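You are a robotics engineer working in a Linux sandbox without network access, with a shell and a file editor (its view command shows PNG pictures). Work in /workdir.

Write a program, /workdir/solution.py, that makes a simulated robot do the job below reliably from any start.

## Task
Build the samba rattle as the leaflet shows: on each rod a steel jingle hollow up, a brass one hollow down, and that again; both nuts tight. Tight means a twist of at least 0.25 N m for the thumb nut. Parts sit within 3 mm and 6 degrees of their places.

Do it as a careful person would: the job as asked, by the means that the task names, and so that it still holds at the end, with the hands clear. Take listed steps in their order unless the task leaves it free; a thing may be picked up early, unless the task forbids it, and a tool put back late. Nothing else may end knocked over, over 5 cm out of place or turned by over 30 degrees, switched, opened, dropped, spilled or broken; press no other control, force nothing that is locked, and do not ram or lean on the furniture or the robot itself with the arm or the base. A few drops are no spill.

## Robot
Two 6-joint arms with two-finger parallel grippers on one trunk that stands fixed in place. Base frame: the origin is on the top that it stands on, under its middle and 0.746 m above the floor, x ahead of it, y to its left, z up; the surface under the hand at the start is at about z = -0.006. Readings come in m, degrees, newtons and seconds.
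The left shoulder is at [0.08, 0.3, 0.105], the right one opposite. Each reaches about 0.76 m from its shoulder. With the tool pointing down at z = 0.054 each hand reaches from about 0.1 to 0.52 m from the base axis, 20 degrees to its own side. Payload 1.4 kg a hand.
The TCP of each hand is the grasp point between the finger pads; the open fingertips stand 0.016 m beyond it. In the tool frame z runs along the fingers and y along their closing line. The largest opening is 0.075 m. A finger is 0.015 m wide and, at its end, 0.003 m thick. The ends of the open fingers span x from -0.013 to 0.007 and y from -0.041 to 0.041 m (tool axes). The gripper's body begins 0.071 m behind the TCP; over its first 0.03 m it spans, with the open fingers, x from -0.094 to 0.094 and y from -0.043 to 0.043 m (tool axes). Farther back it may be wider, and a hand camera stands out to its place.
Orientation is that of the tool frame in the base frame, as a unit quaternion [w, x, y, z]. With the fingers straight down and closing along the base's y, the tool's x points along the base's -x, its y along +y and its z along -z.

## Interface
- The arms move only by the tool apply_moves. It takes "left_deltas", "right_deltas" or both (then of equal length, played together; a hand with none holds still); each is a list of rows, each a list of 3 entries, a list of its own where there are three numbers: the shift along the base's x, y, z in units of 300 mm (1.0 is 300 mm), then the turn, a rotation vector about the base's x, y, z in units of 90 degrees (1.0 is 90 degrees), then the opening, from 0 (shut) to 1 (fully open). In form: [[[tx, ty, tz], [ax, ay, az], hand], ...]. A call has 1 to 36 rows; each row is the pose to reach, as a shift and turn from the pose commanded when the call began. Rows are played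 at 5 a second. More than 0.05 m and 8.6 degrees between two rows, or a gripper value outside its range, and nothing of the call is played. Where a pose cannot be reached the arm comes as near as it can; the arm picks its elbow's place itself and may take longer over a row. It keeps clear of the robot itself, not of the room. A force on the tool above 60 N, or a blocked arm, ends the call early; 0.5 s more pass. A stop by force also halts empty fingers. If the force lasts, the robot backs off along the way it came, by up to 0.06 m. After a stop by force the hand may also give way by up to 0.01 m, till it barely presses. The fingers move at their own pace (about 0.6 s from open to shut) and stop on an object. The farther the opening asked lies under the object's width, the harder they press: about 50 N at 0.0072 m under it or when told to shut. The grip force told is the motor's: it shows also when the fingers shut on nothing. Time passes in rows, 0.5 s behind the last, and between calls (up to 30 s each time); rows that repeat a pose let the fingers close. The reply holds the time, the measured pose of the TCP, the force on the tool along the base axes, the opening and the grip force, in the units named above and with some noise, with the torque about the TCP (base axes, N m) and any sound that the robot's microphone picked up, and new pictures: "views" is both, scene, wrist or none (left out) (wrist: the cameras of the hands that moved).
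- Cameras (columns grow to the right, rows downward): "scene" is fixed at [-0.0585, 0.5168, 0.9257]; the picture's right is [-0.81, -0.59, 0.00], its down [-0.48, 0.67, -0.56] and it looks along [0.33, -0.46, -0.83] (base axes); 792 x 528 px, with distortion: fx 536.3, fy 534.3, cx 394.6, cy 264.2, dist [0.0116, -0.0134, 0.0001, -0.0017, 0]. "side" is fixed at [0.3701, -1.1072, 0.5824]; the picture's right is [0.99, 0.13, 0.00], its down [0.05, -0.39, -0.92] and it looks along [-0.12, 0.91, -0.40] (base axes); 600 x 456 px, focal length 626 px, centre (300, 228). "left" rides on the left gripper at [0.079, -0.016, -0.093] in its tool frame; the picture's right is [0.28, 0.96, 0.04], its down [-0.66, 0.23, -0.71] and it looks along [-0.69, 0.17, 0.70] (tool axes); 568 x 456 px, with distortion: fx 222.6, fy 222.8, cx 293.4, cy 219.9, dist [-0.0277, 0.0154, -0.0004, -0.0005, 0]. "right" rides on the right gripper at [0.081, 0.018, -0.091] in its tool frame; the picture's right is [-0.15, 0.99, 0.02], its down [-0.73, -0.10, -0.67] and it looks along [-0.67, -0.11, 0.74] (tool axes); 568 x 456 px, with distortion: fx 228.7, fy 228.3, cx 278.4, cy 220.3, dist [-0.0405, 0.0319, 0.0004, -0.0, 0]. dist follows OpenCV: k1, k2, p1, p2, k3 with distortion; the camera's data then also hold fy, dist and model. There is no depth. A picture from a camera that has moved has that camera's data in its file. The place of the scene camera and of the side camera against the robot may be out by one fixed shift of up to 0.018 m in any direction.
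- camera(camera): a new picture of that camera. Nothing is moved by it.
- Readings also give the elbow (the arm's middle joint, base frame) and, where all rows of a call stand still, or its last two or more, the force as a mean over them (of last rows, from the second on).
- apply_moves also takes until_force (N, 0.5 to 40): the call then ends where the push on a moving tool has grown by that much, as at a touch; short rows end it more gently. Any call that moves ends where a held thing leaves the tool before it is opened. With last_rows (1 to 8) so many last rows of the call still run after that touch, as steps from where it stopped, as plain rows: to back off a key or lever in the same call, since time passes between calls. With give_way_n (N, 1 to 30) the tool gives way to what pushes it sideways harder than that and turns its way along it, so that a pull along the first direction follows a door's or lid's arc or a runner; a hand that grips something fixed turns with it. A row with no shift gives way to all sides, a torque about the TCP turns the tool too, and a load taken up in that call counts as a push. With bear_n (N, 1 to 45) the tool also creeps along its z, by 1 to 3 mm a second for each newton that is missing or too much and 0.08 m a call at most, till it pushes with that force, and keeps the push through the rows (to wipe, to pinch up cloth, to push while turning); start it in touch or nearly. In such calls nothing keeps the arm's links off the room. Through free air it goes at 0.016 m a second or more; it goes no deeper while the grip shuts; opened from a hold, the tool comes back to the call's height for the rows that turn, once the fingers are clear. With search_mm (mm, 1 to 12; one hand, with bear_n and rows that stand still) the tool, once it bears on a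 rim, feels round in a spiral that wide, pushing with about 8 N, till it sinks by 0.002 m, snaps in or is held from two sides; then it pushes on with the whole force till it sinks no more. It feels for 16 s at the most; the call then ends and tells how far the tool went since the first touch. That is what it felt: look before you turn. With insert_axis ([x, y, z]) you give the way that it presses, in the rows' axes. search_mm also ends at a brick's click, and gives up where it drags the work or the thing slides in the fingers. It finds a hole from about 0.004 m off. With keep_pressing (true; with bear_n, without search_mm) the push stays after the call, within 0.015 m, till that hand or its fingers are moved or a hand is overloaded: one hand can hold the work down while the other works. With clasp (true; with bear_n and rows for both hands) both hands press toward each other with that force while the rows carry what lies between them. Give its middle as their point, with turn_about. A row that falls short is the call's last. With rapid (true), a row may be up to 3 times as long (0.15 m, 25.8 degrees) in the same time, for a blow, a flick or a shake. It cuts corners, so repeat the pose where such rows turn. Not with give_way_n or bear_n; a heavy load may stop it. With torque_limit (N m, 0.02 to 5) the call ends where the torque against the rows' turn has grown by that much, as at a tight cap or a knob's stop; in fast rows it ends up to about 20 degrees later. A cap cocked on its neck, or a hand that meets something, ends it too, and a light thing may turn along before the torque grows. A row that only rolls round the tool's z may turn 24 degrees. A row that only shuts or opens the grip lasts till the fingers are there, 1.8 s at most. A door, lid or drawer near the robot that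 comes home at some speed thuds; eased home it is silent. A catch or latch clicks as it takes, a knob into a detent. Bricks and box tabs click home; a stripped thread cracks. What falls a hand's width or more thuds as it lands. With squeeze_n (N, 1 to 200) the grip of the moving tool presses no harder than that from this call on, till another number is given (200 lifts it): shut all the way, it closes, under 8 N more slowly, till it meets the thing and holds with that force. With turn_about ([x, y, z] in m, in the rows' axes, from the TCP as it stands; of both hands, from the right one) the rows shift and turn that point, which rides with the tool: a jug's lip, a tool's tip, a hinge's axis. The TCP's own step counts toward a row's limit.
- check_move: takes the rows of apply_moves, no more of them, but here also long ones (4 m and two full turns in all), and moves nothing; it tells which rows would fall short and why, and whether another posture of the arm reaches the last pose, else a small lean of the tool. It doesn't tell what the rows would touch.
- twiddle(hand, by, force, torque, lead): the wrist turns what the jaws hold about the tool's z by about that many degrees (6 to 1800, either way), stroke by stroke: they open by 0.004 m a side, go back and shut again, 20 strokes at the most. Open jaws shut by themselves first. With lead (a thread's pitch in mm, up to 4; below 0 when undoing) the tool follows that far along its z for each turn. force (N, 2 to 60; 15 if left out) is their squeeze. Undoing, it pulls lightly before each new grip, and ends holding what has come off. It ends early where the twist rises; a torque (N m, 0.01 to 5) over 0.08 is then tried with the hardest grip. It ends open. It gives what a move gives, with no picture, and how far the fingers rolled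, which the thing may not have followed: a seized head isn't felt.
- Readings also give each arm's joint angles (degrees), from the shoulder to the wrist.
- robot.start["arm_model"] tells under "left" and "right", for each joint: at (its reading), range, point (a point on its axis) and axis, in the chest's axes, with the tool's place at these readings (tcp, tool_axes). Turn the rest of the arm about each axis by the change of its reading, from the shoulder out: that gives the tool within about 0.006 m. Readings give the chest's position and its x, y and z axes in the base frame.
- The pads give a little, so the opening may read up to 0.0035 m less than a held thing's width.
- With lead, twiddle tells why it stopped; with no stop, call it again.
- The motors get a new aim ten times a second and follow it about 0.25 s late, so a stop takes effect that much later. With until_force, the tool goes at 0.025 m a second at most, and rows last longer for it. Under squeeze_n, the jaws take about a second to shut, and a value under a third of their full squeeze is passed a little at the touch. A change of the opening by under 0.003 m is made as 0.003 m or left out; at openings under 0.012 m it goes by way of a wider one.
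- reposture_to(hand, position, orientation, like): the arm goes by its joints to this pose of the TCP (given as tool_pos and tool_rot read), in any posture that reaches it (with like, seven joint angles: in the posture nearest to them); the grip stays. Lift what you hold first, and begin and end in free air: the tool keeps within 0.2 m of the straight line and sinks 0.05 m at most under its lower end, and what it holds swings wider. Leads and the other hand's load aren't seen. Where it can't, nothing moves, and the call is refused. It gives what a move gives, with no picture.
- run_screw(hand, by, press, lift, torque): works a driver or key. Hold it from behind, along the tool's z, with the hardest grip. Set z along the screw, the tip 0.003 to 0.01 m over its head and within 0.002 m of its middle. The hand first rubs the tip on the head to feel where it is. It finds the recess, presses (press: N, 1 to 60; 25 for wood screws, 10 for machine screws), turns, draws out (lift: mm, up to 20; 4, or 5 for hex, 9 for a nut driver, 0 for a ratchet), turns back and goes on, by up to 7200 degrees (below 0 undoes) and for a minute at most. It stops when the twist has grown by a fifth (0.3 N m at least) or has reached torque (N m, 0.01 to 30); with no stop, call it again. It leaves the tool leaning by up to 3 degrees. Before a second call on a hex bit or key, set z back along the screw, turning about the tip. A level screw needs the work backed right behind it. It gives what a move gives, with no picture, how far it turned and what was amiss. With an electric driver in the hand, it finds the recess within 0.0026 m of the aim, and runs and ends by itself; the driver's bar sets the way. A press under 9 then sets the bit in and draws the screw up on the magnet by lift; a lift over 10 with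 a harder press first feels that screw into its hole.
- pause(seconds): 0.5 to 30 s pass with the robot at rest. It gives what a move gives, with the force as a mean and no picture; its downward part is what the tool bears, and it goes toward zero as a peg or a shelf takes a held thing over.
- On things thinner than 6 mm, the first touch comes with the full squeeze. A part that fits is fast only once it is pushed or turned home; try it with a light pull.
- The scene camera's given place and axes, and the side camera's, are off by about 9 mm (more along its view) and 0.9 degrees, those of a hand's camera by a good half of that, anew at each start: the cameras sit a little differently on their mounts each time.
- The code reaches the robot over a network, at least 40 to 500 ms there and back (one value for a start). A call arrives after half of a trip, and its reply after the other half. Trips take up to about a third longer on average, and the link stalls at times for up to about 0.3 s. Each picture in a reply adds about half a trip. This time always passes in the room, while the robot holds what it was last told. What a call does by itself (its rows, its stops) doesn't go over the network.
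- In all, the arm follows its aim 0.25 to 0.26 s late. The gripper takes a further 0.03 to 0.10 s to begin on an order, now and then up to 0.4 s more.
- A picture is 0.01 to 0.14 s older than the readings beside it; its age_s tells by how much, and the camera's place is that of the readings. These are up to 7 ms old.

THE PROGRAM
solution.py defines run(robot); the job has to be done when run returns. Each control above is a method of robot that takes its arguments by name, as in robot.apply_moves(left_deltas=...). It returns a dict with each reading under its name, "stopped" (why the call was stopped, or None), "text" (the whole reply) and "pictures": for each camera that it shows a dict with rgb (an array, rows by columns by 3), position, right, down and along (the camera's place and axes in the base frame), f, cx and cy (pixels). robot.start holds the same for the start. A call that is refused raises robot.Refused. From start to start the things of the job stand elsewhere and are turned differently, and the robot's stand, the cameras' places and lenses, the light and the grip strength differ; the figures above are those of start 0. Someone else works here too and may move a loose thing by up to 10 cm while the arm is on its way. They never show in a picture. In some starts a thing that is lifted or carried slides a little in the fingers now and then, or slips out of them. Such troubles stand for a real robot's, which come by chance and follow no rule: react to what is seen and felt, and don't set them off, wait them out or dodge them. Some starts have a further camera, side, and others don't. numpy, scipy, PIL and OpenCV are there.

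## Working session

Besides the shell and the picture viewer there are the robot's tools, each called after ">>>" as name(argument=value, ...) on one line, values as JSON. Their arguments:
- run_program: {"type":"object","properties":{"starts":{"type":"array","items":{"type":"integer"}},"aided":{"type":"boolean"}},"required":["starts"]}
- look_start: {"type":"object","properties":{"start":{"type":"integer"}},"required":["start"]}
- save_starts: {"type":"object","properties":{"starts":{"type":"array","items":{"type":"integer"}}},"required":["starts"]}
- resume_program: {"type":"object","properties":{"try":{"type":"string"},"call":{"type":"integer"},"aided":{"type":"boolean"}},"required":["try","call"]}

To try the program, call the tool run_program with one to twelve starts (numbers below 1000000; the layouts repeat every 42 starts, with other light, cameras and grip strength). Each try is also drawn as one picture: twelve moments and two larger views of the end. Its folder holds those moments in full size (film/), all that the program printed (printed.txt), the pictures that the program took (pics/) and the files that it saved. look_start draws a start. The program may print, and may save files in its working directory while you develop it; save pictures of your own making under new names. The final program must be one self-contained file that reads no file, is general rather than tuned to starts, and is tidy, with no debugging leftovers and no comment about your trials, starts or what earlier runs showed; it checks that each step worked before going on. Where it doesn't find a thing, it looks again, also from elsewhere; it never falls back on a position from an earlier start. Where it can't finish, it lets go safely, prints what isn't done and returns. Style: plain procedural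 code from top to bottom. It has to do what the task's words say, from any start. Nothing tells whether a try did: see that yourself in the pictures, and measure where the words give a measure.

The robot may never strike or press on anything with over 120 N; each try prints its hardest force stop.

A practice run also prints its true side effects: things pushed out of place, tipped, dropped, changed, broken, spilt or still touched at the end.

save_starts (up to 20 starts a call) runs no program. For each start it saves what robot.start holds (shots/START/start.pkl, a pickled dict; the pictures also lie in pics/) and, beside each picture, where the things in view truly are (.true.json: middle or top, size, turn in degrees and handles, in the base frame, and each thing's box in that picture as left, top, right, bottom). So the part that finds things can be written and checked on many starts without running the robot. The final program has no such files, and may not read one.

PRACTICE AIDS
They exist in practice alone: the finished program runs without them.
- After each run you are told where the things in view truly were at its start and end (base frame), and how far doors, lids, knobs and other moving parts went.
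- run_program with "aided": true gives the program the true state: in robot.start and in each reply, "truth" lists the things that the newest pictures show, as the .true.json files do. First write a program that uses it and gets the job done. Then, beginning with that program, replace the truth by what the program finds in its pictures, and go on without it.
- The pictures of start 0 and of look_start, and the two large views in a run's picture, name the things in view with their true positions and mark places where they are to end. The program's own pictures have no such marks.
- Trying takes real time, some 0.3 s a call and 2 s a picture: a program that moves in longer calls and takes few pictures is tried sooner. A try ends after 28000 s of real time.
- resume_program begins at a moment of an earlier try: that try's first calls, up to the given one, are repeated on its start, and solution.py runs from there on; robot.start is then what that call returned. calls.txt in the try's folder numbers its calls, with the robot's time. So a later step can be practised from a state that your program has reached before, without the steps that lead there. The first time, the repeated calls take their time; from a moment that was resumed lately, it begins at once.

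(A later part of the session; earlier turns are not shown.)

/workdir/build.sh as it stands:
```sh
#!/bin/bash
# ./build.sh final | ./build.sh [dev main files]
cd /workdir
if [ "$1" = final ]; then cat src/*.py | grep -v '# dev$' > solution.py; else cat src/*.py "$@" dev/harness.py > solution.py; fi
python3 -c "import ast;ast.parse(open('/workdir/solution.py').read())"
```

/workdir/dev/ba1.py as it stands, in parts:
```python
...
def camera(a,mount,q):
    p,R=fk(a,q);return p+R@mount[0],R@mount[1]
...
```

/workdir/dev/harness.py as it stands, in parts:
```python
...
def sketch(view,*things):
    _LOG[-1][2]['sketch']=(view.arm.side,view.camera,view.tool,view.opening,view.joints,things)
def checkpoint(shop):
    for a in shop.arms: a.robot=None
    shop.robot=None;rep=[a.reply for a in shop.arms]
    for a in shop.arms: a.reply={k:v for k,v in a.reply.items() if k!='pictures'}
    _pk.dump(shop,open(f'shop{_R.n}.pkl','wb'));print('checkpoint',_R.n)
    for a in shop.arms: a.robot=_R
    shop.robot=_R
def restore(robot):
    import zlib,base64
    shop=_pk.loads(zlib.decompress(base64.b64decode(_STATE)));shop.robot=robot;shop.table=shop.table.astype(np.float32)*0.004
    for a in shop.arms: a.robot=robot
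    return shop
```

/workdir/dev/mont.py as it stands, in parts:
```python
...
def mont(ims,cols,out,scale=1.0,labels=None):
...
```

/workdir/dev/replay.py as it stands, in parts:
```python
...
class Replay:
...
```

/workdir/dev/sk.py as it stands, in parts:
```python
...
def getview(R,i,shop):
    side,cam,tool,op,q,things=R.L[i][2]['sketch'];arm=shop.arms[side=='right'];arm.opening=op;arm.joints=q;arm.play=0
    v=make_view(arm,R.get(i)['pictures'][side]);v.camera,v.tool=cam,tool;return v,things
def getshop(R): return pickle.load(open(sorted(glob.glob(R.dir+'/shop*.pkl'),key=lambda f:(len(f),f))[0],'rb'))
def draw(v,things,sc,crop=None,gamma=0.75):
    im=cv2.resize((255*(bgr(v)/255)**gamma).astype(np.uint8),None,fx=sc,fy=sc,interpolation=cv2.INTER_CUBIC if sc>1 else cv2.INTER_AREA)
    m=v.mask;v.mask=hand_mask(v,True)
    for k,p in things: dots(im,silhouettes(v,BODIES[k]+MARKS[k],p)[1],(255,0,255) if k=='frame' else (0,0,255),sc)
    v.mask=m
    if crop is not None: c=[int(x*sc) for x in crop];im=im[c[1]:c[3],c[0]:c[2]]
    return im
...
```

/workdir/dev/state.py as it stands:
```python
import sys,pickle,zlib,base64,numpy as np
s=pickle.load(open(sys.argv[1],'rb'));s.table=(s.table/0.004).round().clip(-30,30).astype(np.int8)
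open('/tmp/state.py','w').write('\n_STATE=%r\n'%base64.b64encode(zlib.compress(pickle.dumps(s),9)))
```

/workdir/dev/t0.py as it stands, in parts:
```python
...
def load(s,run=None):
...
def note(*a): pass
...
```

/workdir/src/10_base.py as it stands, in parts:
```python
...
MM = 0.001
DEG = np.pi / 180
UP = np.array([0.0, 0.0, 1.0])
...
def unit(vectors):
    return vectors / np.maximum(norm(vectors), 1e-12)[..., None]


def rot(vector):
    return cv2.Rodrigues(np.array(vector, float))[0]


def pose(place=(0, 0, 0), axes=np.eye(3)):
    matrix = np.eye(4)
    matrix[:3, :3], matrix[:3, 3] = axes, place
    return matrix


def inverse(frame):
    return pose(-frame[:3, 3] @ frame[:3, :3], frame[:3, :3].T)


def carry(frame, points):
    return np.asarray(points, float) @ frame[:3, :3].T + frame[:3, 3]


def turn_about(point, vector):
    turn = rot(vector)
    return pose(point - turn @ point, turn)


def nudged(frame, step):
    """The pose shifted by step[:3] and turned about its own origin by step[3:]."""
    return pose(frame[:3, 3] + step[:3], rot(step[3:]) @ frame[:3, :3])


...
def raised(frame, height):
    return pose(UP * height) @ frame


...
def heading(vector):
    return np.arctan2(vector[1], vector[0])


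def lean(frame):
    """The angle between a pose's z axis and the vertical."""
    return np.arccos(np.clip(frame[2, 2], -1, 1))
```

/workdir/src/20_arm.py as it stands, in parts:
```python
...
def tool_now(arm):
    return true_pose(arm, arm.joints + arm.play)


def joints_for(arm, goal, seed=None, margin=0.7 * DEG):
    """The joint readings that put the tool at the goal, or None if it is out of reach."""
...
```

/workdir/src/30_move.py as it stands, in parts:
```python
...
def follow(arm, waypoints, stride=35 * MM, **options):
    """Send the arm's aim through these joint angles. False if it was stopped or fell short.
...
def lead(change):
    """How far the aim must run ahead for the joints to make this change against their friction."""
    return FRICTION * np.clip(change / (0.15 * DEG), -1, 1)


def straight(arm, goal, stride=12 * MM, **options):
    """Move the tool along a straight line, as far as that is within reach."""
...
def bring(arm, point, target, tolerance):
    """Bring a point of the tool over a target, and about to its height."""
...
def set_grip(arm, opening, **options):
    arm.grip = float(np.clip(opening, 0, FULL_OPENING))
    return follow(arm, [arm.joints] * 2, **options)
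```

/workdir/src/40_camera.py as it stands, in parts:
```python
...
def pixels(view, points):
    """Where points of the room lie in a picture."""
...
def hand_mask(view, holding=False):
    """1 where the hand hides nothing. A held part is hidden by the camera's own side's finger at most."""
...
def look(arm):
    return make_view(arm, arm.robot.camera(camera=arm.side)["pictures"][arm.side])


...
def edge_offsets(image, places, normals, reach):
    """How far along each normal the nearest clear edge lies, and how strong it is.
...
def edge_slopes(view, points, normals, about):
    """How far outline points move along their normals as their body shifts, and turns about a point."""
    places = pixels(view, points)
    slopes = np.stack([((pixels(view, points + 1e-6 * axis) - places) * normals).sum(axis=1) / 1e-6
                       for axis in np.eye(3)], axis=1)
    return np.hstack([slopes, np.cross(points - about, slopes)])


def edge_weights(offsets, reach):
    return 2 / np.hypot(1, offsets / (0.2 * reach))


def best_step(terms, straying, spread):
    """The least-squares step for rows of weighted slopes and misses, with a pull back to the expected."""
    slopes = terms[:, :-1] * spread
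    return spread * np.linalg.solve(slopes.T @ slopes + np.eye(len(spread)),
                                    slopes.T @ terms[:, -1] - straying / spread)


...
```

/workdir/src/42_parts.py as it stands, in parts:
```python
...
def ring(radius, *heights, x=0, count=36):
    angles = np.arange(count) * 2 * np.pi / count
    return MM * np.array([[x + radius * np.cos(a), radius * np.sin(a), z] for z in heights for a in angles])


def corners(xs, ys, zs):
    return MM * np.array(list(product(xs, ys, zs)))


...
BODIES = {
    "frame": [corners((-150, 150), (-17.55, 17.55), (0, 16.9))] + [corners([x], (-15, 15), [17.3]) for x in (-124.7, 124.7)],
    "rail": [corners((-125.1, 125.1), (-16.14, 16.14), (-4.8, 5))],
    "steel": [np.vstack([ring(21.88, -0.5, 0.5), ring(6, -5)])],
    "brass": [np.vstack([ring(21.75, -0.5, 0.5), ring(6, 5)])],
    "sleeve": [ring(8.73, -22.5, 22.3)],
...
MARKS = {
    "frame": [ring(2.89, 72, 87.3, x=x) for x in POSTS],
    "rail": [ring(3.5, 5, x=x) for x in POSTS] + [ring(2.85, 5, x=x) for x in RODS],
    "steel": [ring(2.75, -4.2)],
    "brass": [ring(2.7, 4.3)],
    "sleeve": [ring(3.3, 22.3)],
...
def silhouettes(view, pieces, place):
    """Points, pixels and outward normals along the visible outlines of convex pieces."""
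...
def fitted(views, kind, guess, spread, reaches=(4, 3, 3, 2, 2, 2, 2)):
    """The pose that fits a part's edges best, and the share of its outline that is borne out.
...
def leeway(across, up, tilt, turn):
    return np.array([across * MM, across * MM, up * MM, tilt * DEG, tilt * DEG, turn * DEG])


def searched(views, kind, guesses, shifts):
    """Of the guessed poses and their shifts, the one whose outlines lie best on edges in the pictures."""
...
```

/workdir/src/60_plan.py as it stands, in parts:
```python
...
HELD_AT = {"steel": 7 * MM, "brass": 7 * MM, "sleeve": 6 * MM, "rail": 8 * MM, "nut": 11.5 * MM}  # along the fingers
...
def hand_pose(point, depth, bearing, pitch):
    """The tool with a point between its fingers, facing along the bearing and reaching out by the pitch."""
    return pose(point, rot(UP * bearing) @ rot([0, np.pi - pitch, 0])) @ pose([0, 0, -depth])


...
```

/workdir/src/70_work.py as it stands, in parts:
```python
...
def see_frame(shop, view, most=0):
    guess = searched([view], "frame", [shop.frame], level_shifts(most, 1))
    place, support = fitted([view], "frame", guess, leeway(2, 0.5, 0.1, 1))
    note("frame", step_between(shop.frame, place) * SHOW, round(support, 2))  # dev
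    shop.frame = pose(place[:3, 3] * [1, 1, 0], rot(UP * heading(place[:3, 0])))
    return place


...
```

```bash
cd /workdir && python3 - <<'E'
import pickle
L=pickle.load(open('runs/010_start3/log.pkl','rb'))
for i in (56,57,58,69,71,72,73):
    n,kw,r=L[i];print(i,n,{k:(len(v),v[-1]) for k,v in kw.items() if 'deltas' in k});print(r['text'][:900] if i==72 else {k:r[k] for k in r if 'joint' in k or 'tool_pos' in k or 'ft_' in k})
E
python3 dev/sk.py 010_start3 2 1 60 70
```

```text
56 apply_moves {'left_deltas': (6, [[-0.2810320968917121, 0.34292117377859477, 0.006951617405088669], [-0.0034666229149632874, -0.0028314007849772034, 0.43937118528620167], 1.0])}
{'left_tool_pos': [0.1571, 0.4682, 0.1889], 'left_tool_rot': [0.052, -0.503, 0.862, 0.031], 'left_ft_force': [-0.4, 0.4, -1.4], 'left_torque': [-0.01, 0.01, 0.03], 'left_opening': 0.0752, 'left_grip_force': 0.1, 'left_joint angles': [-60.0, -11.8, 0.0, 99.6, 85.2, 90.1, 0.5], 'left_elbow': [0.0431, 0.2709, 0.3632], 'right_tool_pos': [0.2398, -0.3665, 0.1874], 'right_ft_force': [-1.3, 2.0, -0.8], 'right_joint angles': [-20.0, -12.2, 0.0, 100.3, 85.1, 90.4, 0.3], "left joints allow a turn about the tool's z of": [120.0, -120.0]}
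57 apply_moves {'right_deltas': (13, [[0.27775039421307046, 0.8423422058114487, 0.009612288842629676], [-0.0015167164738524711, -0.03456087855147908, 0.7116436409902285], 0.6333333333333334])}
{'left_tool_pos': [0.157, 0.4682, 0.1889], 'left_tool_rot': [0.052, -0.502, 0.863, 0.031], 'left_ft_force': [0.1, -0.9, -1.2], 'left_torque': [0.02, 0.01, 0.04], 'left_opening': 0.0752, 'left_grip_force': 0.0, 'left_joint angles': [-60.0, -11.8, 0.0, 99.6, 85.2, 90.1, 0.4], 'left_elbow': [0.0431, 0.2709, 0.3632], 'right_tool_pos': [0.3217, -0.1173, 0.1908], 'right_ft_force': [0.2, 0.6, 0.4], 'right_joint angles': [35.6, 13.8, 0.0, 73.0, 84.1, 89.4, -7.3], "right joints allow a turn about the tool's z of": [130.0, -110.0]}
58 apply_moves {'right_deltas': (13, [[-0.7946988456439662, 0.821565896026655, -0.1444466766046863], [0.023606247125815737, -0.02386568576946379, 0.6565398954290249], 0.6333333333333334])}
{'left_tool_pos': [0.1571, 0.4682, 0.1888], 'left_tool_rot': [0.052, -0.502, 0.863, 0.031], 'left_ft_force': [0.2, -0.4, -1.3], 'left_torque': [0.01, 0.01, 0.07], 'left_opening': 0.0752, 'left_grip_force': 0.0, 'left_joint angles': [-60.0, -11.8, 0.0, 99.6, 85.2, 90.1, 0.4], 'left_elbow': [0.0431, 0.2709, 0.3632], 'right_tool_pos': [0.1067, 0.1238, 0.153], 'right_ft_force': [0.1, -0.4, -0.5], 'right_joint angles': [84.8, 37.0, 0.0, 48.0, 82.9, 88.9, -14.4], "right joints allow a turn about the tool's z of": [140.0, 0.0]}
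69 apply_moves {'right_deltas': (19, [[-0.07291586656515045, 0.030559054629849536, -0.41980448390553743], [-0.13202328792555854, 0.008482716001073302, 0.04202742740307454], 0.40666666666666673])}
{'left_tool_pos': [0.1569, 0.4683, 0.1888], 'left_tool_rot': [0.052, -0.501, 0.864, 0.031], 'left_ft_force': [0.6, -0.8, -1.0], 'left_torque': [0.05, 0.01, 0.05], 'left_opening': 0.0752, 'left_grip_force': 0.1, 'left_joint angles': [-60.0, -11.8, 0.0, 99.6, 85.2, 90.1, 0.2], 'left_elbow': [0.0431, 0.2709, 0.3632], 'right_tool_pos': [0.1024, 0.1278, 0.1215], 'right_ft_force': [0.4, -0.3, 0.8], 'right_joint angles': [85.6, 39.2, 0.0, 51.8, 79.7, 89.4, -14.6], "right joints allow a turn about the tool's z of": [140.0, 0.0]}
71 apply_moves {'right_deltas': (16, [[-0.054563615399079494, -0.0015939662472676717, -0.3326142754693608], [-0.00931065067016578, -0.0035890843646503305, -0.008096246588315753], 0.40666666666666673])}
{'left_tool_pos': [0.1569, 0.4683, 0.1888], 'left_tool_rot': [0.052, -0.501, 0.864, 0.031], 'left_ft_force': [0.1, -1.0, -0.6], 'left_torque': [0.03, 0.01, 0.04], 'left_opening': 0.0752, 'left_grip_force': 0.1, 'left_joint angles': [-60.0, -11.8, 0.0, 99.6, 85.2, 90.1, 0.2], 'left_elbow': [0.0431, 0.2709, 0.3632], 'right_tool_pos': [0.093, 0.1285, 0.0606], 'right_ft_force': [1.7, 0.9, 18.5], 'right_joint angles': [87.3, 35.8, 0.0, 71.3, 62.0, 90.9, -13.1], "right joints allow a turn about the tool's z of": [130.0, -110.0]}
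72 apply_moves {'right_deltas': (6, [[-0.023967043852761903, -0.005051736285225743, -0.033978482773876405], [-0.00842768411099762, 0.014572975545392585, -0.001338567521496714], 0.40666666666666673])}
time: 132.0
left_tool_pos: [0.1569, 0.4683, 0.1888]
left_tool_rot: [0.052, -0.501, 0.863, 0.032]
left_ft_force: [0.2, -0.2, -0.3]
left_torque: [0.03, -0.02, 0.0]
left_opening: 0.0752
left_grip_force: 0.2
left_joint angles: [-59.9, -11.8, 0.0, 99.6, 85.2, 90.2, 0.3]
left_elbow: [0.0431, 0.2709, 0.3632]
right_tool_pos: [0.0708, 0.1235, 0.0318]
right_tool_rot: [-0.043, 0.769, -0.636, -0.059]
right_ft_force: [-0.5, 0.4, 1.3]
right_torque: [-0.02, 0.04, -0.01]
right_opening: 0.0312
right_grip_force: 0.5
right_joint angles: [88.9, 38.1, 0.0, 74.0, 59.8, 87.8, -11.8]
right_elbow: [0.064, -0.1169, 0.313]
right joints allow a turn about the tool's z of: [130.0, -110.0]
chest position: [0.0, -0.0, 0.105]
chest axes: [[1.0, 0.0, 0.0], [0.0, 1.0, 0.0], [0.0, 0.0, 1.0]]
stops so far: 1, the hardest at 140 N
stopped in row 6 (right hand): the force on the tool passed its limit at 140 N (the readings a
73 apply_moves {'right_deltas': (5, [[0.050303753086392664, 0.010316627331722155, -0.06454112446564372], [-0.0020278188532323336, -0.02395195488700647, -0.016219149417960183], 0.40666666666666673])}
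{'left_tool_pos': [0.157, 0.4682, 0.1888], 'left_tool_rot': [0.052, -0.501, 0.864, 0.031], 'left_ft_force': [-0.5, -0.1, 0.1], 'left_torque': [0.0, -0.01, -0.02], 'left_opening': 0.0752, 'left_grip_force': 0.0, 'left_joint angles': [-59.9, -11.8, 0.0, 99.6, 85.2, 90.2, 0.2], 'left_elbow': [0.0431, 0.2709, 0.3632], 'right_tool_pos': [0.0728, 0.1252, 0.0305], 'right_ft_force': [-2.0, -0.2, 9.2], 'right_joint angles': [88.7, 38.2, 0.0, 74.1, 59.2, 88.0, -11.5], "right joints allow a turn about the tool's z of": [130.0, -110.0]}
```

View /tmp/a.png

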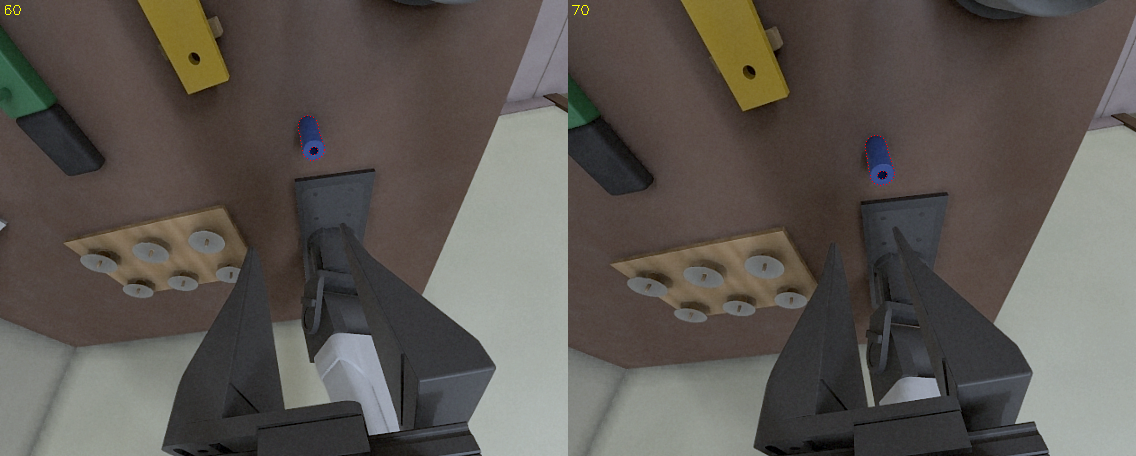

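View /workdir/runs/010_start3/film.png

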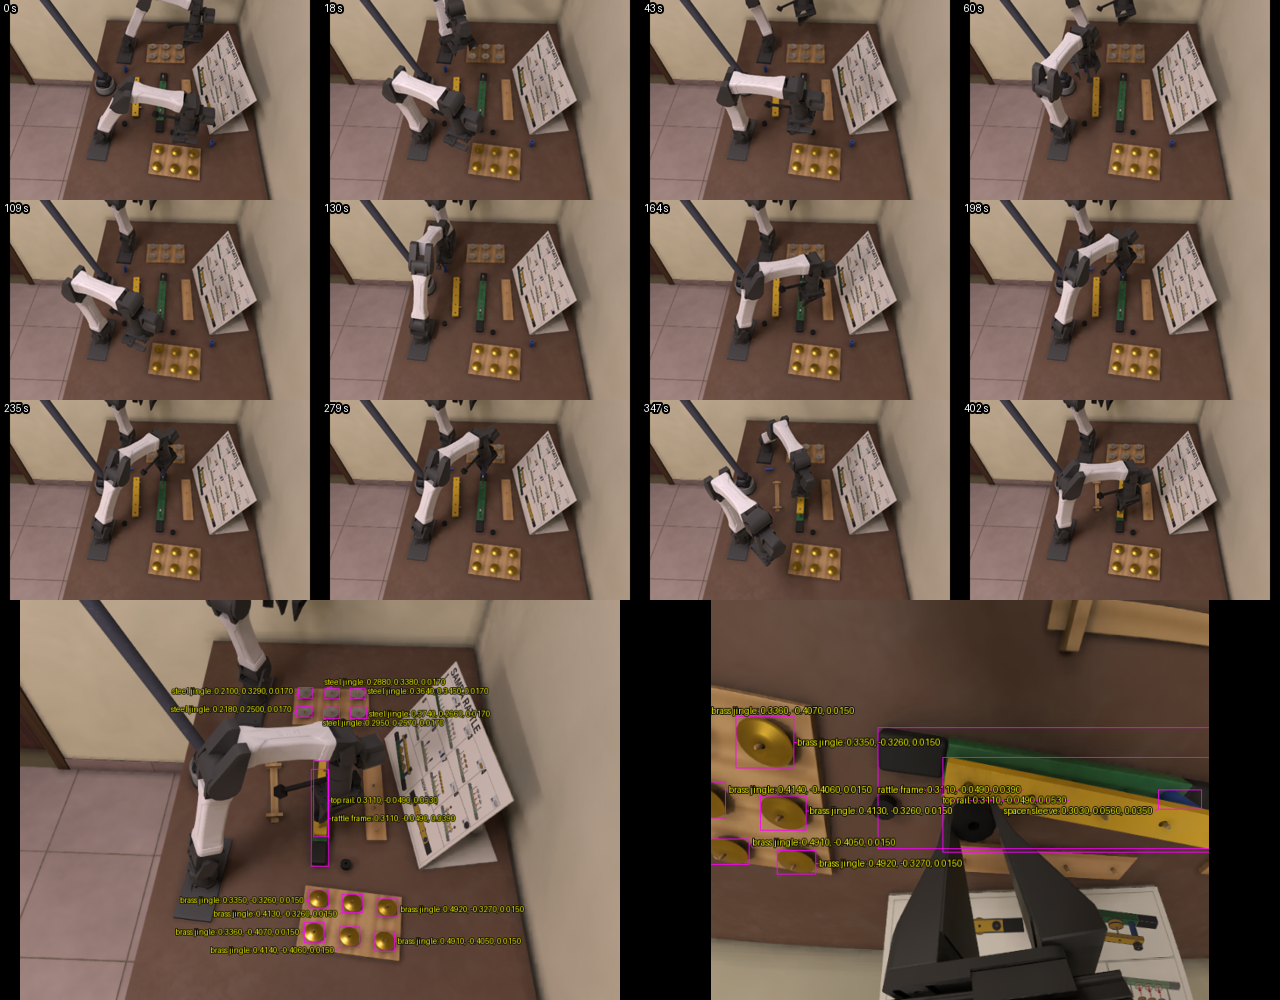

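```bash
cd /workdir && python3 dev/sk.py 010_start0 4 2.2 190,110,350,270 165 167 182 184; cp /tmp/a.png /tmp/b.png;  python3 dev/sk.py 010_start12 4 2.2 190,110,350,270 158 164 183 185; python3 -c "
import cv2,numpy as np
cv2.imwrite('/tmp/a.png',np.vstack([cv2.imread('/tmp/b.png'),cv2.imread('/tmp/a.png')]))"; tail -22 runs/010_start0/notes.txt | grep -v nudge
```

```text
156 sunk [ 0.14 -0.63  8.57] [-1.4, 0.8, -0.6]
157 held [-0.07  0.04  0.11 -0.39 -0.18  0.01] 1.9 0.95
158 down [-0.27  0.1  16.74] [1.3, -1.1, 6.8]
162 PLAN nut -106 left (0, np.float64(0.61), np.float64(0.0))
165 part [ 0.03 -1.95 -3.13 -0.04 -0.02 -0.  ] 0.81
167 part [ 1.25 -1.86 -1.59 -0.   -0.02  0.08] 0.58
170 gripped 23.099999999999998 43.6 [ 0.37  0.   12.13]
174 frame [-1.77  2.26  0.13 -0.02  0.04  0.17] 0.27
174 held [-2.34  0.95  2.05  0.05 -2.7  -0.02] 9.5 0.8
176 frame [ 1.6  -1.06  0.03 -0.   -0.    0.01] 0.36
176 held [-0.37  0.13  0.47 -0.24 -0.74 -0.03] 2.6 0.83
176 miss [ 4.94 -3.75 -3.95] -0.0
182 frame [-0.32 -0.08 -0.02  0.   -0.    0.08] 0.34
182 held [-0.03  0.03  0.07 -0.11 -0.3  -0.03] 3.0 0.83
182 miss [-0.16 -0.1   0.14] -0.0
183 sunk [ 0.47 -1.02  2.21] [0.0, 0.1, 1.4]
184 frame [ 0.16  0.49 -0.01  0.    0.   -0.14] 0.36
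184 held [ 0.04 -0.02 -0.04 -0.17 -0.31 -0.02] 2.5 0.83
```

View /tmp/a.png

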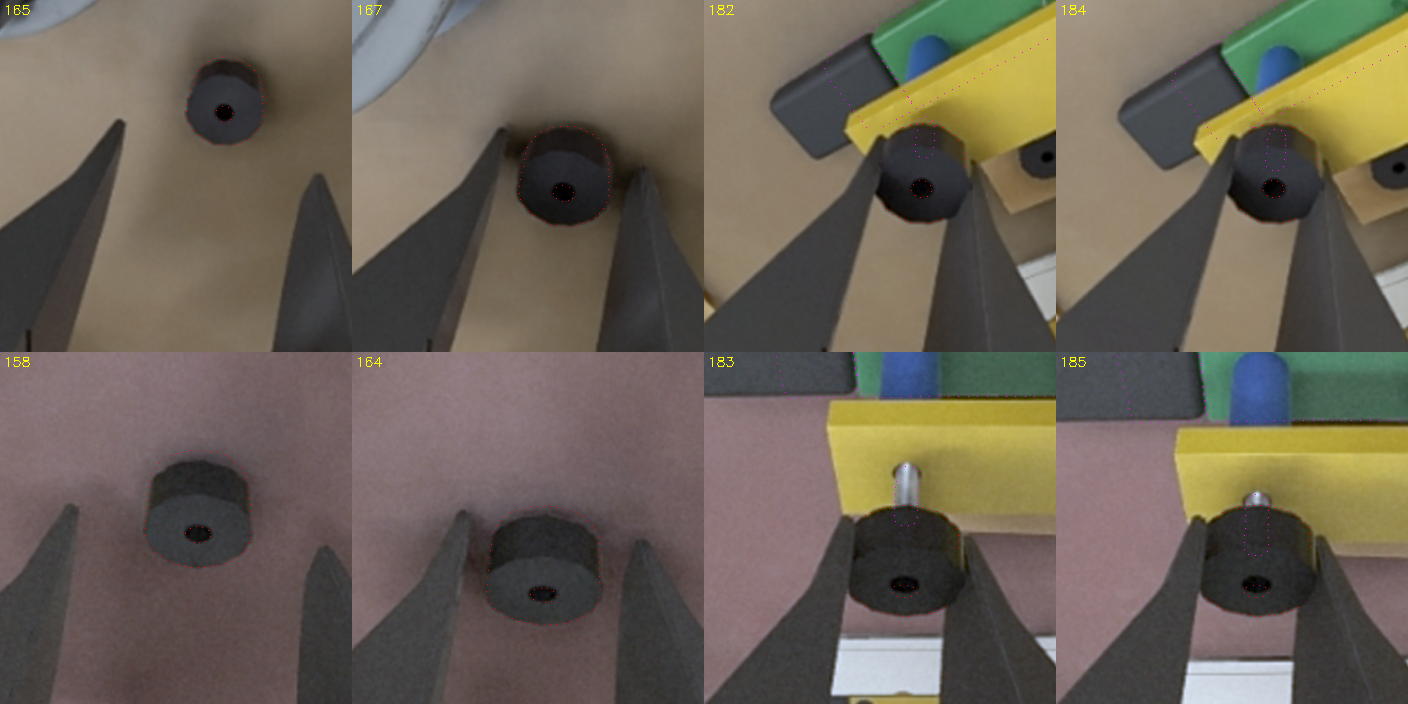

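```bash
cd /workdir && cat > dev/m_nut1.py <<'E'
def arc(arm,centre,start,a0,a1,sink=0):
    path=[];seed=arm.joints
    for a in np.linspace(a0,a1,int(abs(a1-a0)/(6*DEG))+2):
        q=joints_for(arm,raised(turn_about(centre,UP*a)@start,-sink*(a-a0)/(a1-a0)),seed,margin=1*DEG)
        if q is None: note('arc ends',a/DEG);break
        path.append(q);seed=q
    d=np.gradient(path,axis=0)
    return [q+lead(x*3) for q,x in zip(path,d)]
def rep(tag,arm,frame,x):
    T=tool_now(arm);note(tag,(carry(T,[0,0,HELD_AT['nut']])-carry(frame,[x*MM,0,0]))/MM,round(heading(T[:3,1])/DEG),arm.reply[arm.side+'_ft_force'],arm.reply[arm.side+'_torque'],arm.opening/MM,arm.reply[arm.side+'_grip_force'])
def run(robot):
    shop=restore(robot);arm,grasp,frame=shop.dbg;x=shop.x
    c=carry(tool_now(arm),grasp[:3,3])
    rep('start',arm,frame,x)
    T=tool_now(arm)
    for k in range(3):
        follow(arm,[arm.aim-arm.drag+np.eye(6)[1]*0.5*DEG]);arm.drag*=0;rep('press',arm,frame,x)
    T=raised(tool_now(arm),-3*MM)
    follow(arm,arc(arm,c,T,0,-90*DEG));rep('turn',arm,frame,x)
    v=look(arm);sketch(v,('frame',see_frame(shop,v,4)))
    set_grip(arm,40*MM)
    straight(arm,raised(tool_now(arm),20*MM))
    v=look(arm);frame=see_frame(shop,v,4);sketch(v,('frame',frame))
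    nut=SimpleNamespace(kind='nut',place=frame@pose([x*MM,0,90*MM]))
    ahead=heading(c-arm.points[0])
    straight(arm,hand_pose(nut.place[:3,3]+UP*10*MM,HELD_AT['nut'],ahead+90*DEG,0))
    for k in range(12):
        v=look(arm);frame=see_frame(shop,v,4)
        g=searched([v],'nut',[frame@pose([x*MM,0,88*MM])],corners([0],[0],np.arange(-10,10,.5)))
        p,s=fitted([v],'nut',g,leeway(.1,2,.1,.1));sketch(v,('frame',frame),('nut',p));note('nut',(inverse(frame)@p)[:3,3]/MM,s)
        c=p[:3,3];T=hand_pose(c,HELD_AT['nut'],ahead,0)
        bring(arm,np.array([0,0,HELD_AT['nut']]),c,.7*MM)
        set_grip(arm,18*MM);rep('grip',arm,frame,x)
        ok=follow(arm,arc(arm,c,raised(T,-2*MM),90*DEG,-90*DEG),torque_limit=0.3);rep('turn',arm,frame,x)
        v=look(arm);sketch(v,('frame',see_frame(shop,v,4)))
        set_grip(arm,40*MM)
        if not ok: break
        follow(arm,arc(arm,c,raised(T,5*MM),-90*DEG,90*DEG))
    checkpoint(shop)
E
python3 dev/state.py runs/010_start12/shop185.pkl && ./build.sh dev/m_nut1.py /tmp/state.py
```

```text
(no output)
```

>>> resume_program(try="010_start12", call=185)

```text
start 12: the program ran to its end; ended at 582 s after 128 calls; force stops 0; side effects: none; picture: runs/011_start12/film.png
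truly, at the start (base frame, m): rattle frame middle [0.32, 0.094, 0.035], turned -132.0 degrees; steel jingle middle [0.494, 0.481, 0.013], turned -157.0 degrees; steel jingle middle [0.539, 0.416, 0.013], turned 27.0 degrees; steel jingle middle [0.583, 0.352, 0.013], turned -161.0 degrees; steel jingle middle [0.428, 0.435, 0.013], turned 36.0 degrees; steel jingle middle [0.472, 0.372, 0.013], turned -163.0 degrees; steel jingle middle [0.516, 0.307, 0.013], turned -167.0 degrees; brass jingle middle [0.117, -0.051, 0.011], turned -140.0 degrees; brass jingle middle [0.166, -0.111, 0.011], turned 25.0 degrees; brass jingle middle [0.218, -0.17, 0.011], turned 32.0 degrees; brass jingle middle [0.056, -0.102, 0.011], turned 17.0 degrees; brass jingle middle [0.105, -0.163, 0.011], turned 47.0 degrees; brass jingle middle [0.156, -0.222, 0.011], turned -148.0 degrees; top rail middle [0.274, 0.214, 0.009], turned -135.0 degrees; spacer sleeve middle [0.249, 0.351, 0.013], turned 67.0 degrees; spacer sleeve middle [0.547, 0.101, 0.013], turned -154.0 degrees
truly, at the end (base frame, m): rattle frame middle [0.318, 0.092, 0.035], turned -132.0 degrees; steel jingle middle [0.494, 0.481, 0.013], turned -157.0 degrees; steel jingle middle [0.539, 0.416, 0.013], turned 27.0 degrees; steel jingle middle [0.583, 0.352, 0.013], turned -161.0 degrees; steel jingle middle [0.428, 0.435, 0.013], turned 36.0 degrees; steel jingle middle [0.472, 0.372, 0.013], turned -163.0 degrees; steel jingle middle [0.516, 0.307, 0.013], turned -167.0 degrees; brass jingle middle [0.117, -0.051, 0.011], turned -140.0 degrees; brass jingle middle [0.166, -0.111, 0.011], turned 25.0 degrees; brass jingle middle [0.218, -0.17, 0.011], turned 32.0 degrees; brass jingle middle [0.056, -0.102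, 0.011], turned 17.0 degrees; brass jingle middle [0.105, -0.163, 0.011], turned 47.0 degrees; brass jingle middle [0.156, -0.222, 0.011], turned -148.0 degrees; top rail middle [0.318, 0.091, 0.058], turned -132.0 degrees; spacer sleeve middle [0.248, 0.013, 0.031], turned -2.0 degrees; spacer sleeve middle [0.389, 0.171, 0.031], turned -130.0 degrees
checkpoint 128
cpu 4
```

```bash
cd /workdir && grep -v "nudge\|frame" runs/011_start12/notes.txt | cut -c1-200; ls runs/011_start12/pics | wc -l;  python3 dev/sk.py 011_start12 7 1.3 190,110,350,270 1-128
```

```text
0 start [-4.43  3.93 95.51] 34 [-1.2, 2.3, 1.1] [0.0, -0.05, -0.05] 24.5 57.3
1 press [-4.32  3.8  95.52] 34 [-0.9, 1.0, 2.9] [0.05, -0.05, -0.02] 24.5 57.4
2 press [-3.89  3.53 95.45] 34 [-1.8, 2.6, 5.0] [-0.01, -0.06, 0.03] 24.5 57.4
3 press [-3.92  3.51 95.37] 34 [-0.6, 1.4, 5.5] [0.02, -0.02, -0.01] 24.5 57.8
4 turn [ 3.64  1.99 95.3 ] -56 [-2.0, 1.5, 0.7] [-0.04, -0.03, 0.02] 24.5 57.3
11 nut [-105.99   -0.01   97.37] 0.12280701754385964
14 grip [-0.44  0.18 97.28] 123 [0.7, -1.4, -0.4] [-0.02, 0.0, 0.04] 18.5 0.1
16 turn [ 0.75  0.99 95.21] -56 [0.9, -0.2, -0.2] [0.01, -0.01, 0.02] 18.5 0.1
21 nut [-105.99    0.02   98.02] 0.07936507936507936
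24 grip [ 0.28  0.48 99.08] 123 [-1.2, 0.4, 0.2] [0.0, -0.03, 0.0] 18.5 0.1
26 turn [ 1.15  1.07 92.82] -56 [0.0, -1.3, -0.8] [0.0, -0.01, 0.03] 18.5 0.1
31 nut [-106.      0.04   98.67] 0.0967741935483871
33 grip [-0.88  0.06 99.06] 123 [-1.1, 0.5, -0.2] [-0.04, -0.01, 0.03] 18.5 0.1
35 turn [ 0.13  0.2  95.65] -57 [0.3, -1.1, 0.3] [-0.02, 0.03, 0.01] 18.5 0.1
40 nut [-106.01    0.     79.21] 0.0
42 grip [-0.03  0.56 78.11] 123 [-0.1, -0.7, 0.3] [0.0, -0.01, 0.01] 18.5 0.1
44 turn [ 3.17  1.16 77.09] -57 [1.7, -2.1, 0.8] [0.05, 0.0, 0.03] 18.5 0.1
49 nut [-105.98    0.04   94.8 ] 0.046875
51 grip [-0.2  -0.16 93.9 ] 123 [0.6, -1.1, -0.4] [-0.03, -0.02, 0.03] 18.5 0.0
53 turn [-0.25  0.38 92.32] -56 [1.1, -0.1, -0.8] [-0.03, -0.01, 0.0] 18.5 0.1
58 nut [-105.98   -0.01   95.62] 0.07936507936507936
61 grip [-0.51  0.14 94.02] 123 [-0.3, -0.7, -0.2] [0.03, 0.03, 0.02] 18.5 0.1
63 turn [-0.32  0.25 90.22] -57 [-0.3, 1.1, -0.9] [-0.03, -0.01, 0.01] 18.5 0.0
68 nut [-105.99    0.02   96.38] 0.06349206349206349
73 grip [ 0.3  -0.13 95.39] 123 [0.4, -0.1, -0.6] [0.0, 0.0, 0.01] 18.5 0.0
75 turn [ 1.28  0.56 94.63] -56 [1.5, -2.0, 0.8] [-0.01, 0.01, 0.03] 18.5 0.0
80 nut [-106.01    0.02   79.52] 0.0
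83 grip [-0.05 -0.09 79.7 ] 123 [-0.5, 1.1, 1.0] [-0.01, -0.03, 0.0] 18.5 0.1
85 turn [ 3.4   1.09 77.23] -56 [2.6, -1.8, 0.1] [0.02, -0.04, 0.0] 18.5 0.0
90 nut [-106.     -0.02   92.56] 0.07352941176470588
93 grip [ 0.16 -0.26 91.35] 123 [-1.2, 0.5, -0.6] [0.0, -0.01, 0.01] 18.5 0.2
95 turn [ 0.88  0.04 87.81] -56 [2.7, -3.7, 0.2] [-0.02, -0.01, -0.03] 18.5 0.0
100 nut [-105.99    0.04   96.03] 0.07017543859649122
102 grip [ 0.1  -0.33 95.57] 123 [0.2, -0.3, 0.1] [0.0, 0.02, 0.01] 18.5 0.1
104 turn [ 0.47  1.02 93.66] -56 [1.3, -1.7, -0.1] [0.03, 0.0, 0.02] 18.5 0.1
109 nut [-105.99   -0.05   96.28] 0.031746031746031744
112 grip [-0.31  0.14 96.36] 123 [-0.9, 0.7, -1.7] [-0.02, 0.01, -0.05] 18.5 0.1
114 turn [ 0.68  0.82 93.13] -56 [0.8, 0.0, 0.2] [0.01, -0.01, 0.02] 18.5 0.0
119 nut [-106.01    0.02   80.83] 0.0
122 grip [ 0.35  0.   80.87] 123 [0.0, -1.0, -0.1] [0.01, 0.02, -0.03] 18.5 0.0
124 turn [ 1.09  0.83 77.53] -56 [3.3, -4.1, 1.1] [0.06, 0.02, 0.04] 18.5 0.0
54
```

View /tmp/a.png

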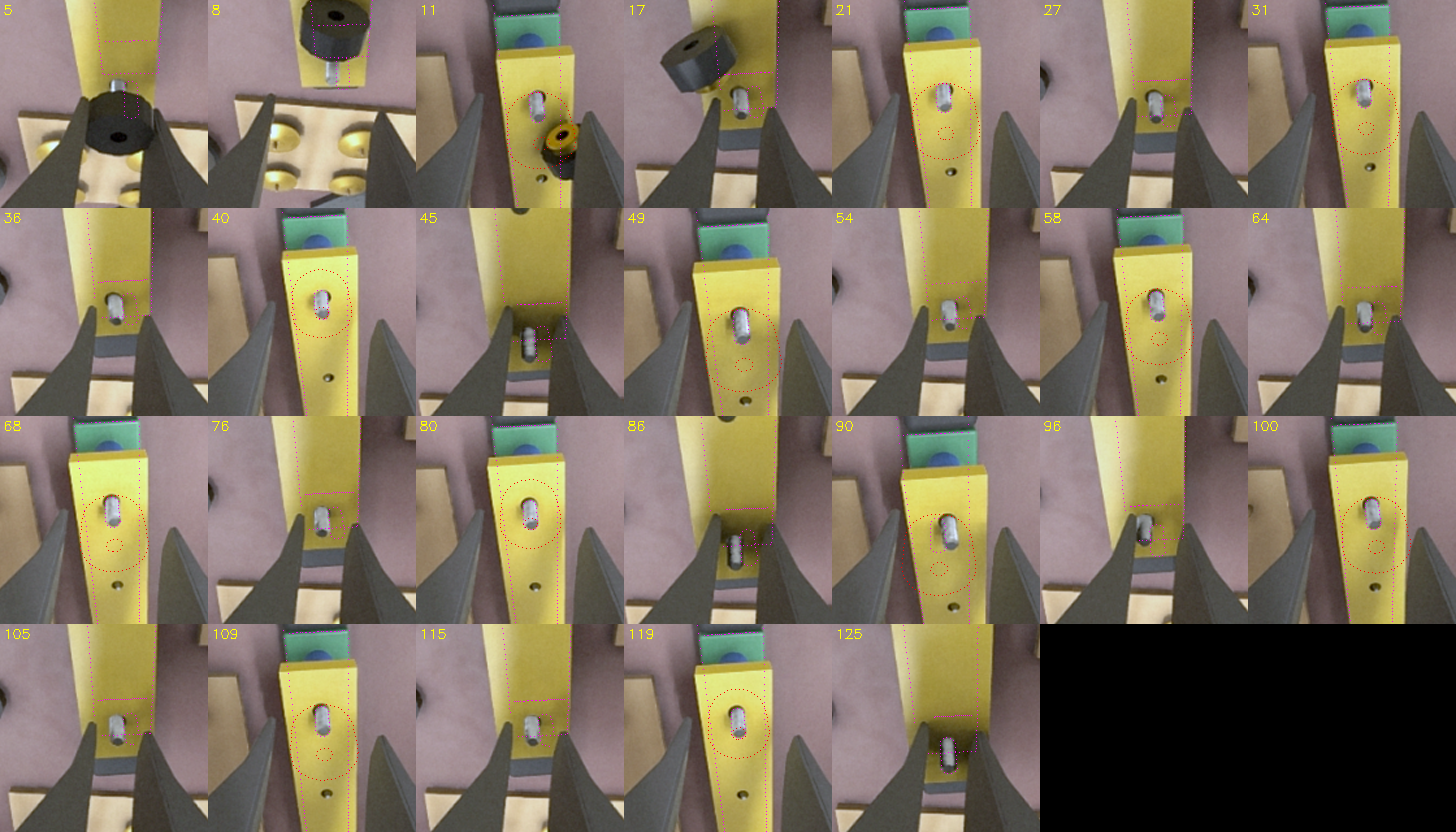

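```bash
cd /workdir && python3 - <<'E'
exec(open('dev/sk.py').read().split("if __name__")[0])
R=Replay('011_start12');shop=getshop(R)
ims=[]
for i,c in ((5,(235,150,335,250)),(8,(240,90,340,190)),(11,(250,170,350,270)),(17,(205,110,305,210))):
    v,t=getview(R,i,shop);ims.append(draw(v,[],6,c,0.6))
mont(ims,2,'/tmp/a.png',1,[5,8,11,17])
for i in range(1,12):
    n,kw,r=R.L[i]
    if n!='camera': print(i,r['time'],r['left_tool_pos'],r['left_joint angles'],r['left_ft_force'],r['left_opening'],r['text'].split('\n')[-1][:100])
E
```

```text
1 303.3 [0.2472, 0.0316, 0.0969] [54.2, 8.6, 0.0, 101.0, 56.1, 88.3, 0.5] [-0.9, 1.0, 2.9] 0.0245 chest axes: [[1.0, 0.0, 0.0], [0.0, 1.0, 0.0], [0.0, 0.0, 1.0]]
2 304.4 [0.2469, 0.031, 0.0969] [54.3, 8.9, 0.0, 100.6, 56.4, 88.4, 0.5] [-1.8, 2.6, 5.0] 0.0245 chest axes: [[1.0, 0.0, 0.0], [0.0, 1.0, 0.0], [0.0, 0.0, 1.0]]
3 305.6 [0.2469, 0.0309, 0.0968] [54.3, 8.9, 0.0, 100.6, 56.4, 88.4, 0.5] [-0.6, 1.4, 5.5] 0.0245 chest axes: [[1.0, 0.0, 0.0], [0.0, 1.0, 0.0], [0.0, 0.0, 1.0]]
4 309.8 [0.2593, 0.0324, 0.098] [52.0, 16.5, 0.0, 90.6, 76.4, 72.6, -92.4] [-2.0, 1.5, 0.7] 0.0245 chest axes: [[1.0, 0.0, 0.0], [0.0, 1.0, 0.0], [0.0, 0.0, 1.0]]
6 311.5 [0.2584, 0.0323, 0.0981] [52.1, 16.5, 0.0, 90.6, 76.5, 72.5, -92.4] [-1.0, 0.4, 0.6] 0.0395 chest axes: [[1.0, 0.0, 0.0], [0.0, 1.0, 0.0], [0.0, 0.0, 1.0]]
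7 313.0 [0.2573, 0.0338, 0.117] [52.1, 16.5, 0.0, 86.4, 81.3, 72.6, -92.5] [-1.5, 1.5, -0.6] 0.0395 chest axes: [[1.0, 0.0, 0.0], [0.0, 1.0, 0.0], [0.0, 0.0, 1.0]]
9 316.9 [0.256, 0.0239, 0.1088] [50.1, 20.3, 0.0, 84.2, 71.2, 79.8, -3.3] [-0.3, 0.5, 2.1] 0.0395 chest axes: [[1.0, 0.0, 0.0], [0.0, 1.0, 0.0], [0.0, 0.0, 1.0]]
10 320.4 [0.2542, 0.0198, 0.0997] [47.4, 19.3, 0.0, 88.0, 76.5, 89.1, 83.0] [1.9, -1.5, -0.3] 0.0395 chest axes: [[1.0, 0.0, 0.0], [0.0, 1.0, 0.0], [0.0, 0.0, 1.0]]
```

View /tmp/a.png

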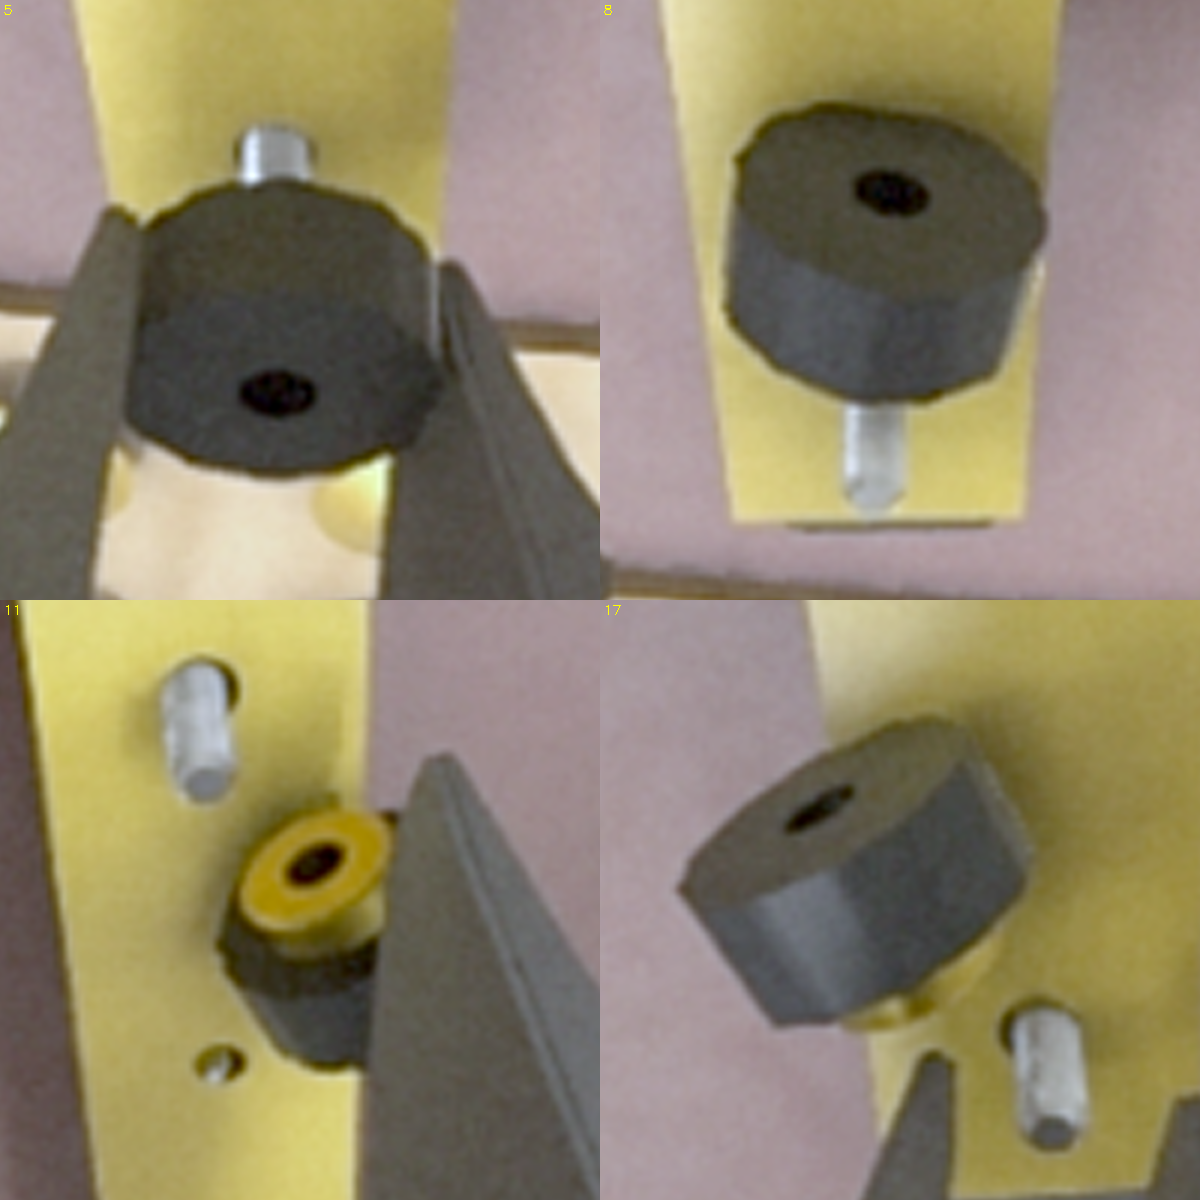

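```bash
cd /workdir && cat > /tmp/n1.py <<'E'
exec(open('/workdir/dev/sk.py').read().split("if __name__")[0])
def model(p):
    R,h,r=p
    return [ring(R,-h/2,h/2,count=12)],[ring(r,h/2)]
def fitshape(v,place,p0,free,tiltfree=True):
    best=None
    for yaw in range(0,30,5):
        pl=place@pose(axes=rot(UP*yaw*DEG));p=np.array(p0,float)
        for reach in (5,4,3,2,2,2,2):
            B,M=model(p);rows=[]
            for k,pieces in enumerate((B,M)):
                pts,px,nm=silhouettes(v,pieces,pl)
                off,st=edge_offsets(v.image,px,nm,reach if k==0 else min(reach,3))
                S=edge_slopes(v,pts,nm,pl[:3,3]);loc=carry(inverse(pl),pts)
                rad=unit(loc*[1,1,0])@pl[:3,:3].T;dr=(S[:,:3]*rad).sum(1)*MM;dh=(S[:,:3]@pl[:3,2])*np.sign(loc[:,2])*MM/2
                rows.append(np.c_[S,dr*(k==0),dh,dr*(k==1),off]*(edge_weights(off,reach)*(st>4))[:,None])
            T=np.vstack(rows);st=best_step(T,np.zeros(9),np.r_[[5*MM]*3,[(2 if tiltfree else .01)*DEG]*2,5*DEG,free])
            pl=nudged(pl,st[:6]);p=p+st[6:]
        e=np.abs(T[:,-1]).mean()
        if best is None or e<best[0]: best=e,pl,p
    return best
ims=[]
for s in (0,1,3,12):
    R=Replay(f'010_start{s}');shop=getshop(R);n=0
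    for i in range(len(R.L)):
        sk=R.L[i][2].get('sketch')
        if sk and sk[-1][-1][0]=='nut' and n<3:
            n+=1
            v,t=getview(R,i,shop);pl=t[-1][1]
            if len(t)>1: v.mask=hand_mask(v,True)
            e,pl2,p=fitshape(v,pl,[12.5,12,2.9],[1e-3,2,.3],len(t)>1)
            print(s,i,round(e,2),p,pl2[:3,3]/MM,(inverse(v.tool)@pl2)[:3,3]/MM,round(lean(pl2)/DEG,1),'cam',v.camera[:3,3]/MM,v.opening)
            BODIES['nut'],MARKS['nut']=model(p);c=pixels(v,pl2[:3,3]).astype(int)
            ims.append(draw(v,[('nut',pl2)],3,(c[0]-40,c[1]-40,c[0]+40,c[1]+40),0.6))
mont(ims,6,'/tmp/a.png',1,range(99))
E
python3 /tmp/n1.py
```

```text
0 165 0.3 [12.5  11.11  2.98] [ 91.45 -31.54  14.42] [ 4.9  -0.33 42.55] 0.0 cam [ 48.09  37.86 157.59] 0.0554
0 167 0.25 [12.5  10.73  3.02] [ 91.06 -30.78  14.48] [ 4.7  -1.76  2.78] 0.0 cam [ 48.64  38.01 118.45] 0.0384
0 174 0.27 [12.5  10.94  3.05] [329.9   -2.31 149.3 ] [ 6.2 -0.4  2.9] 7.0 cam [258.27  53.21 243.95] 0.0231
1 239 0.33 [12.5  11.12  2.95] [211.6  233.89  15.26] [ 0.93  2.04 38.88] 0.1 cam [147.79 284.42 145.28] 0.0554
1 243 0.36 [12.5  10.41  3.04] [210.67 234.83  15.79] [ 5.26 -0.85  2.39] 0.0 cam [151.07 283.87 108.98] 0.0382
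1 256 0.3 [12.5  10.62  3.04] [311.61 160.78 147.52] [ 5.22 -0.57  2.77] 0.7 cam [236.79 180.37 241.05] 0.0239
3 257 0.28 [12.5  10.86  3.13] [ 145.5  -206.21   15.73] [ 1.36  3.23 37.28] 0.0 cam [  91.25 -140.06  144.26] 0.0552
3 261 0.32 [12.5  10.13  3.1 ] [ 144.1  -205.27   16.21] [7.12 1.41 2.37] 0.0 cam [  94.61 -142.07  109.74] 0.038
3 267 0.28 [12.5   9.94  3.12] [ 310.86 -154.69  150.7 ] [6.27 0.58 2.11] 0.9 cam [ 233.64 -184.01  242.77] 0.0248
12 158 0.34 [12.5  11.06  3.08] [544.91 182.68  12.42] [ 4.93 -0.59 21.97] 0.0 cam [446.58 187.31 105.67] 0.055
12 164 0.4 [12.5  11.26  3.07] [545.04 182.32  11.  ] [-0.   -1.79  5.85] 0.0 cam [445.12 188.01  85.21] 0.038
12 171 0.41 [12.5  14.19  3.12] [256.27   8.83 135.43] [-6.54  1.44 19.96] 7.2 cam [178.42  88.23 220.84] 0.0245
```

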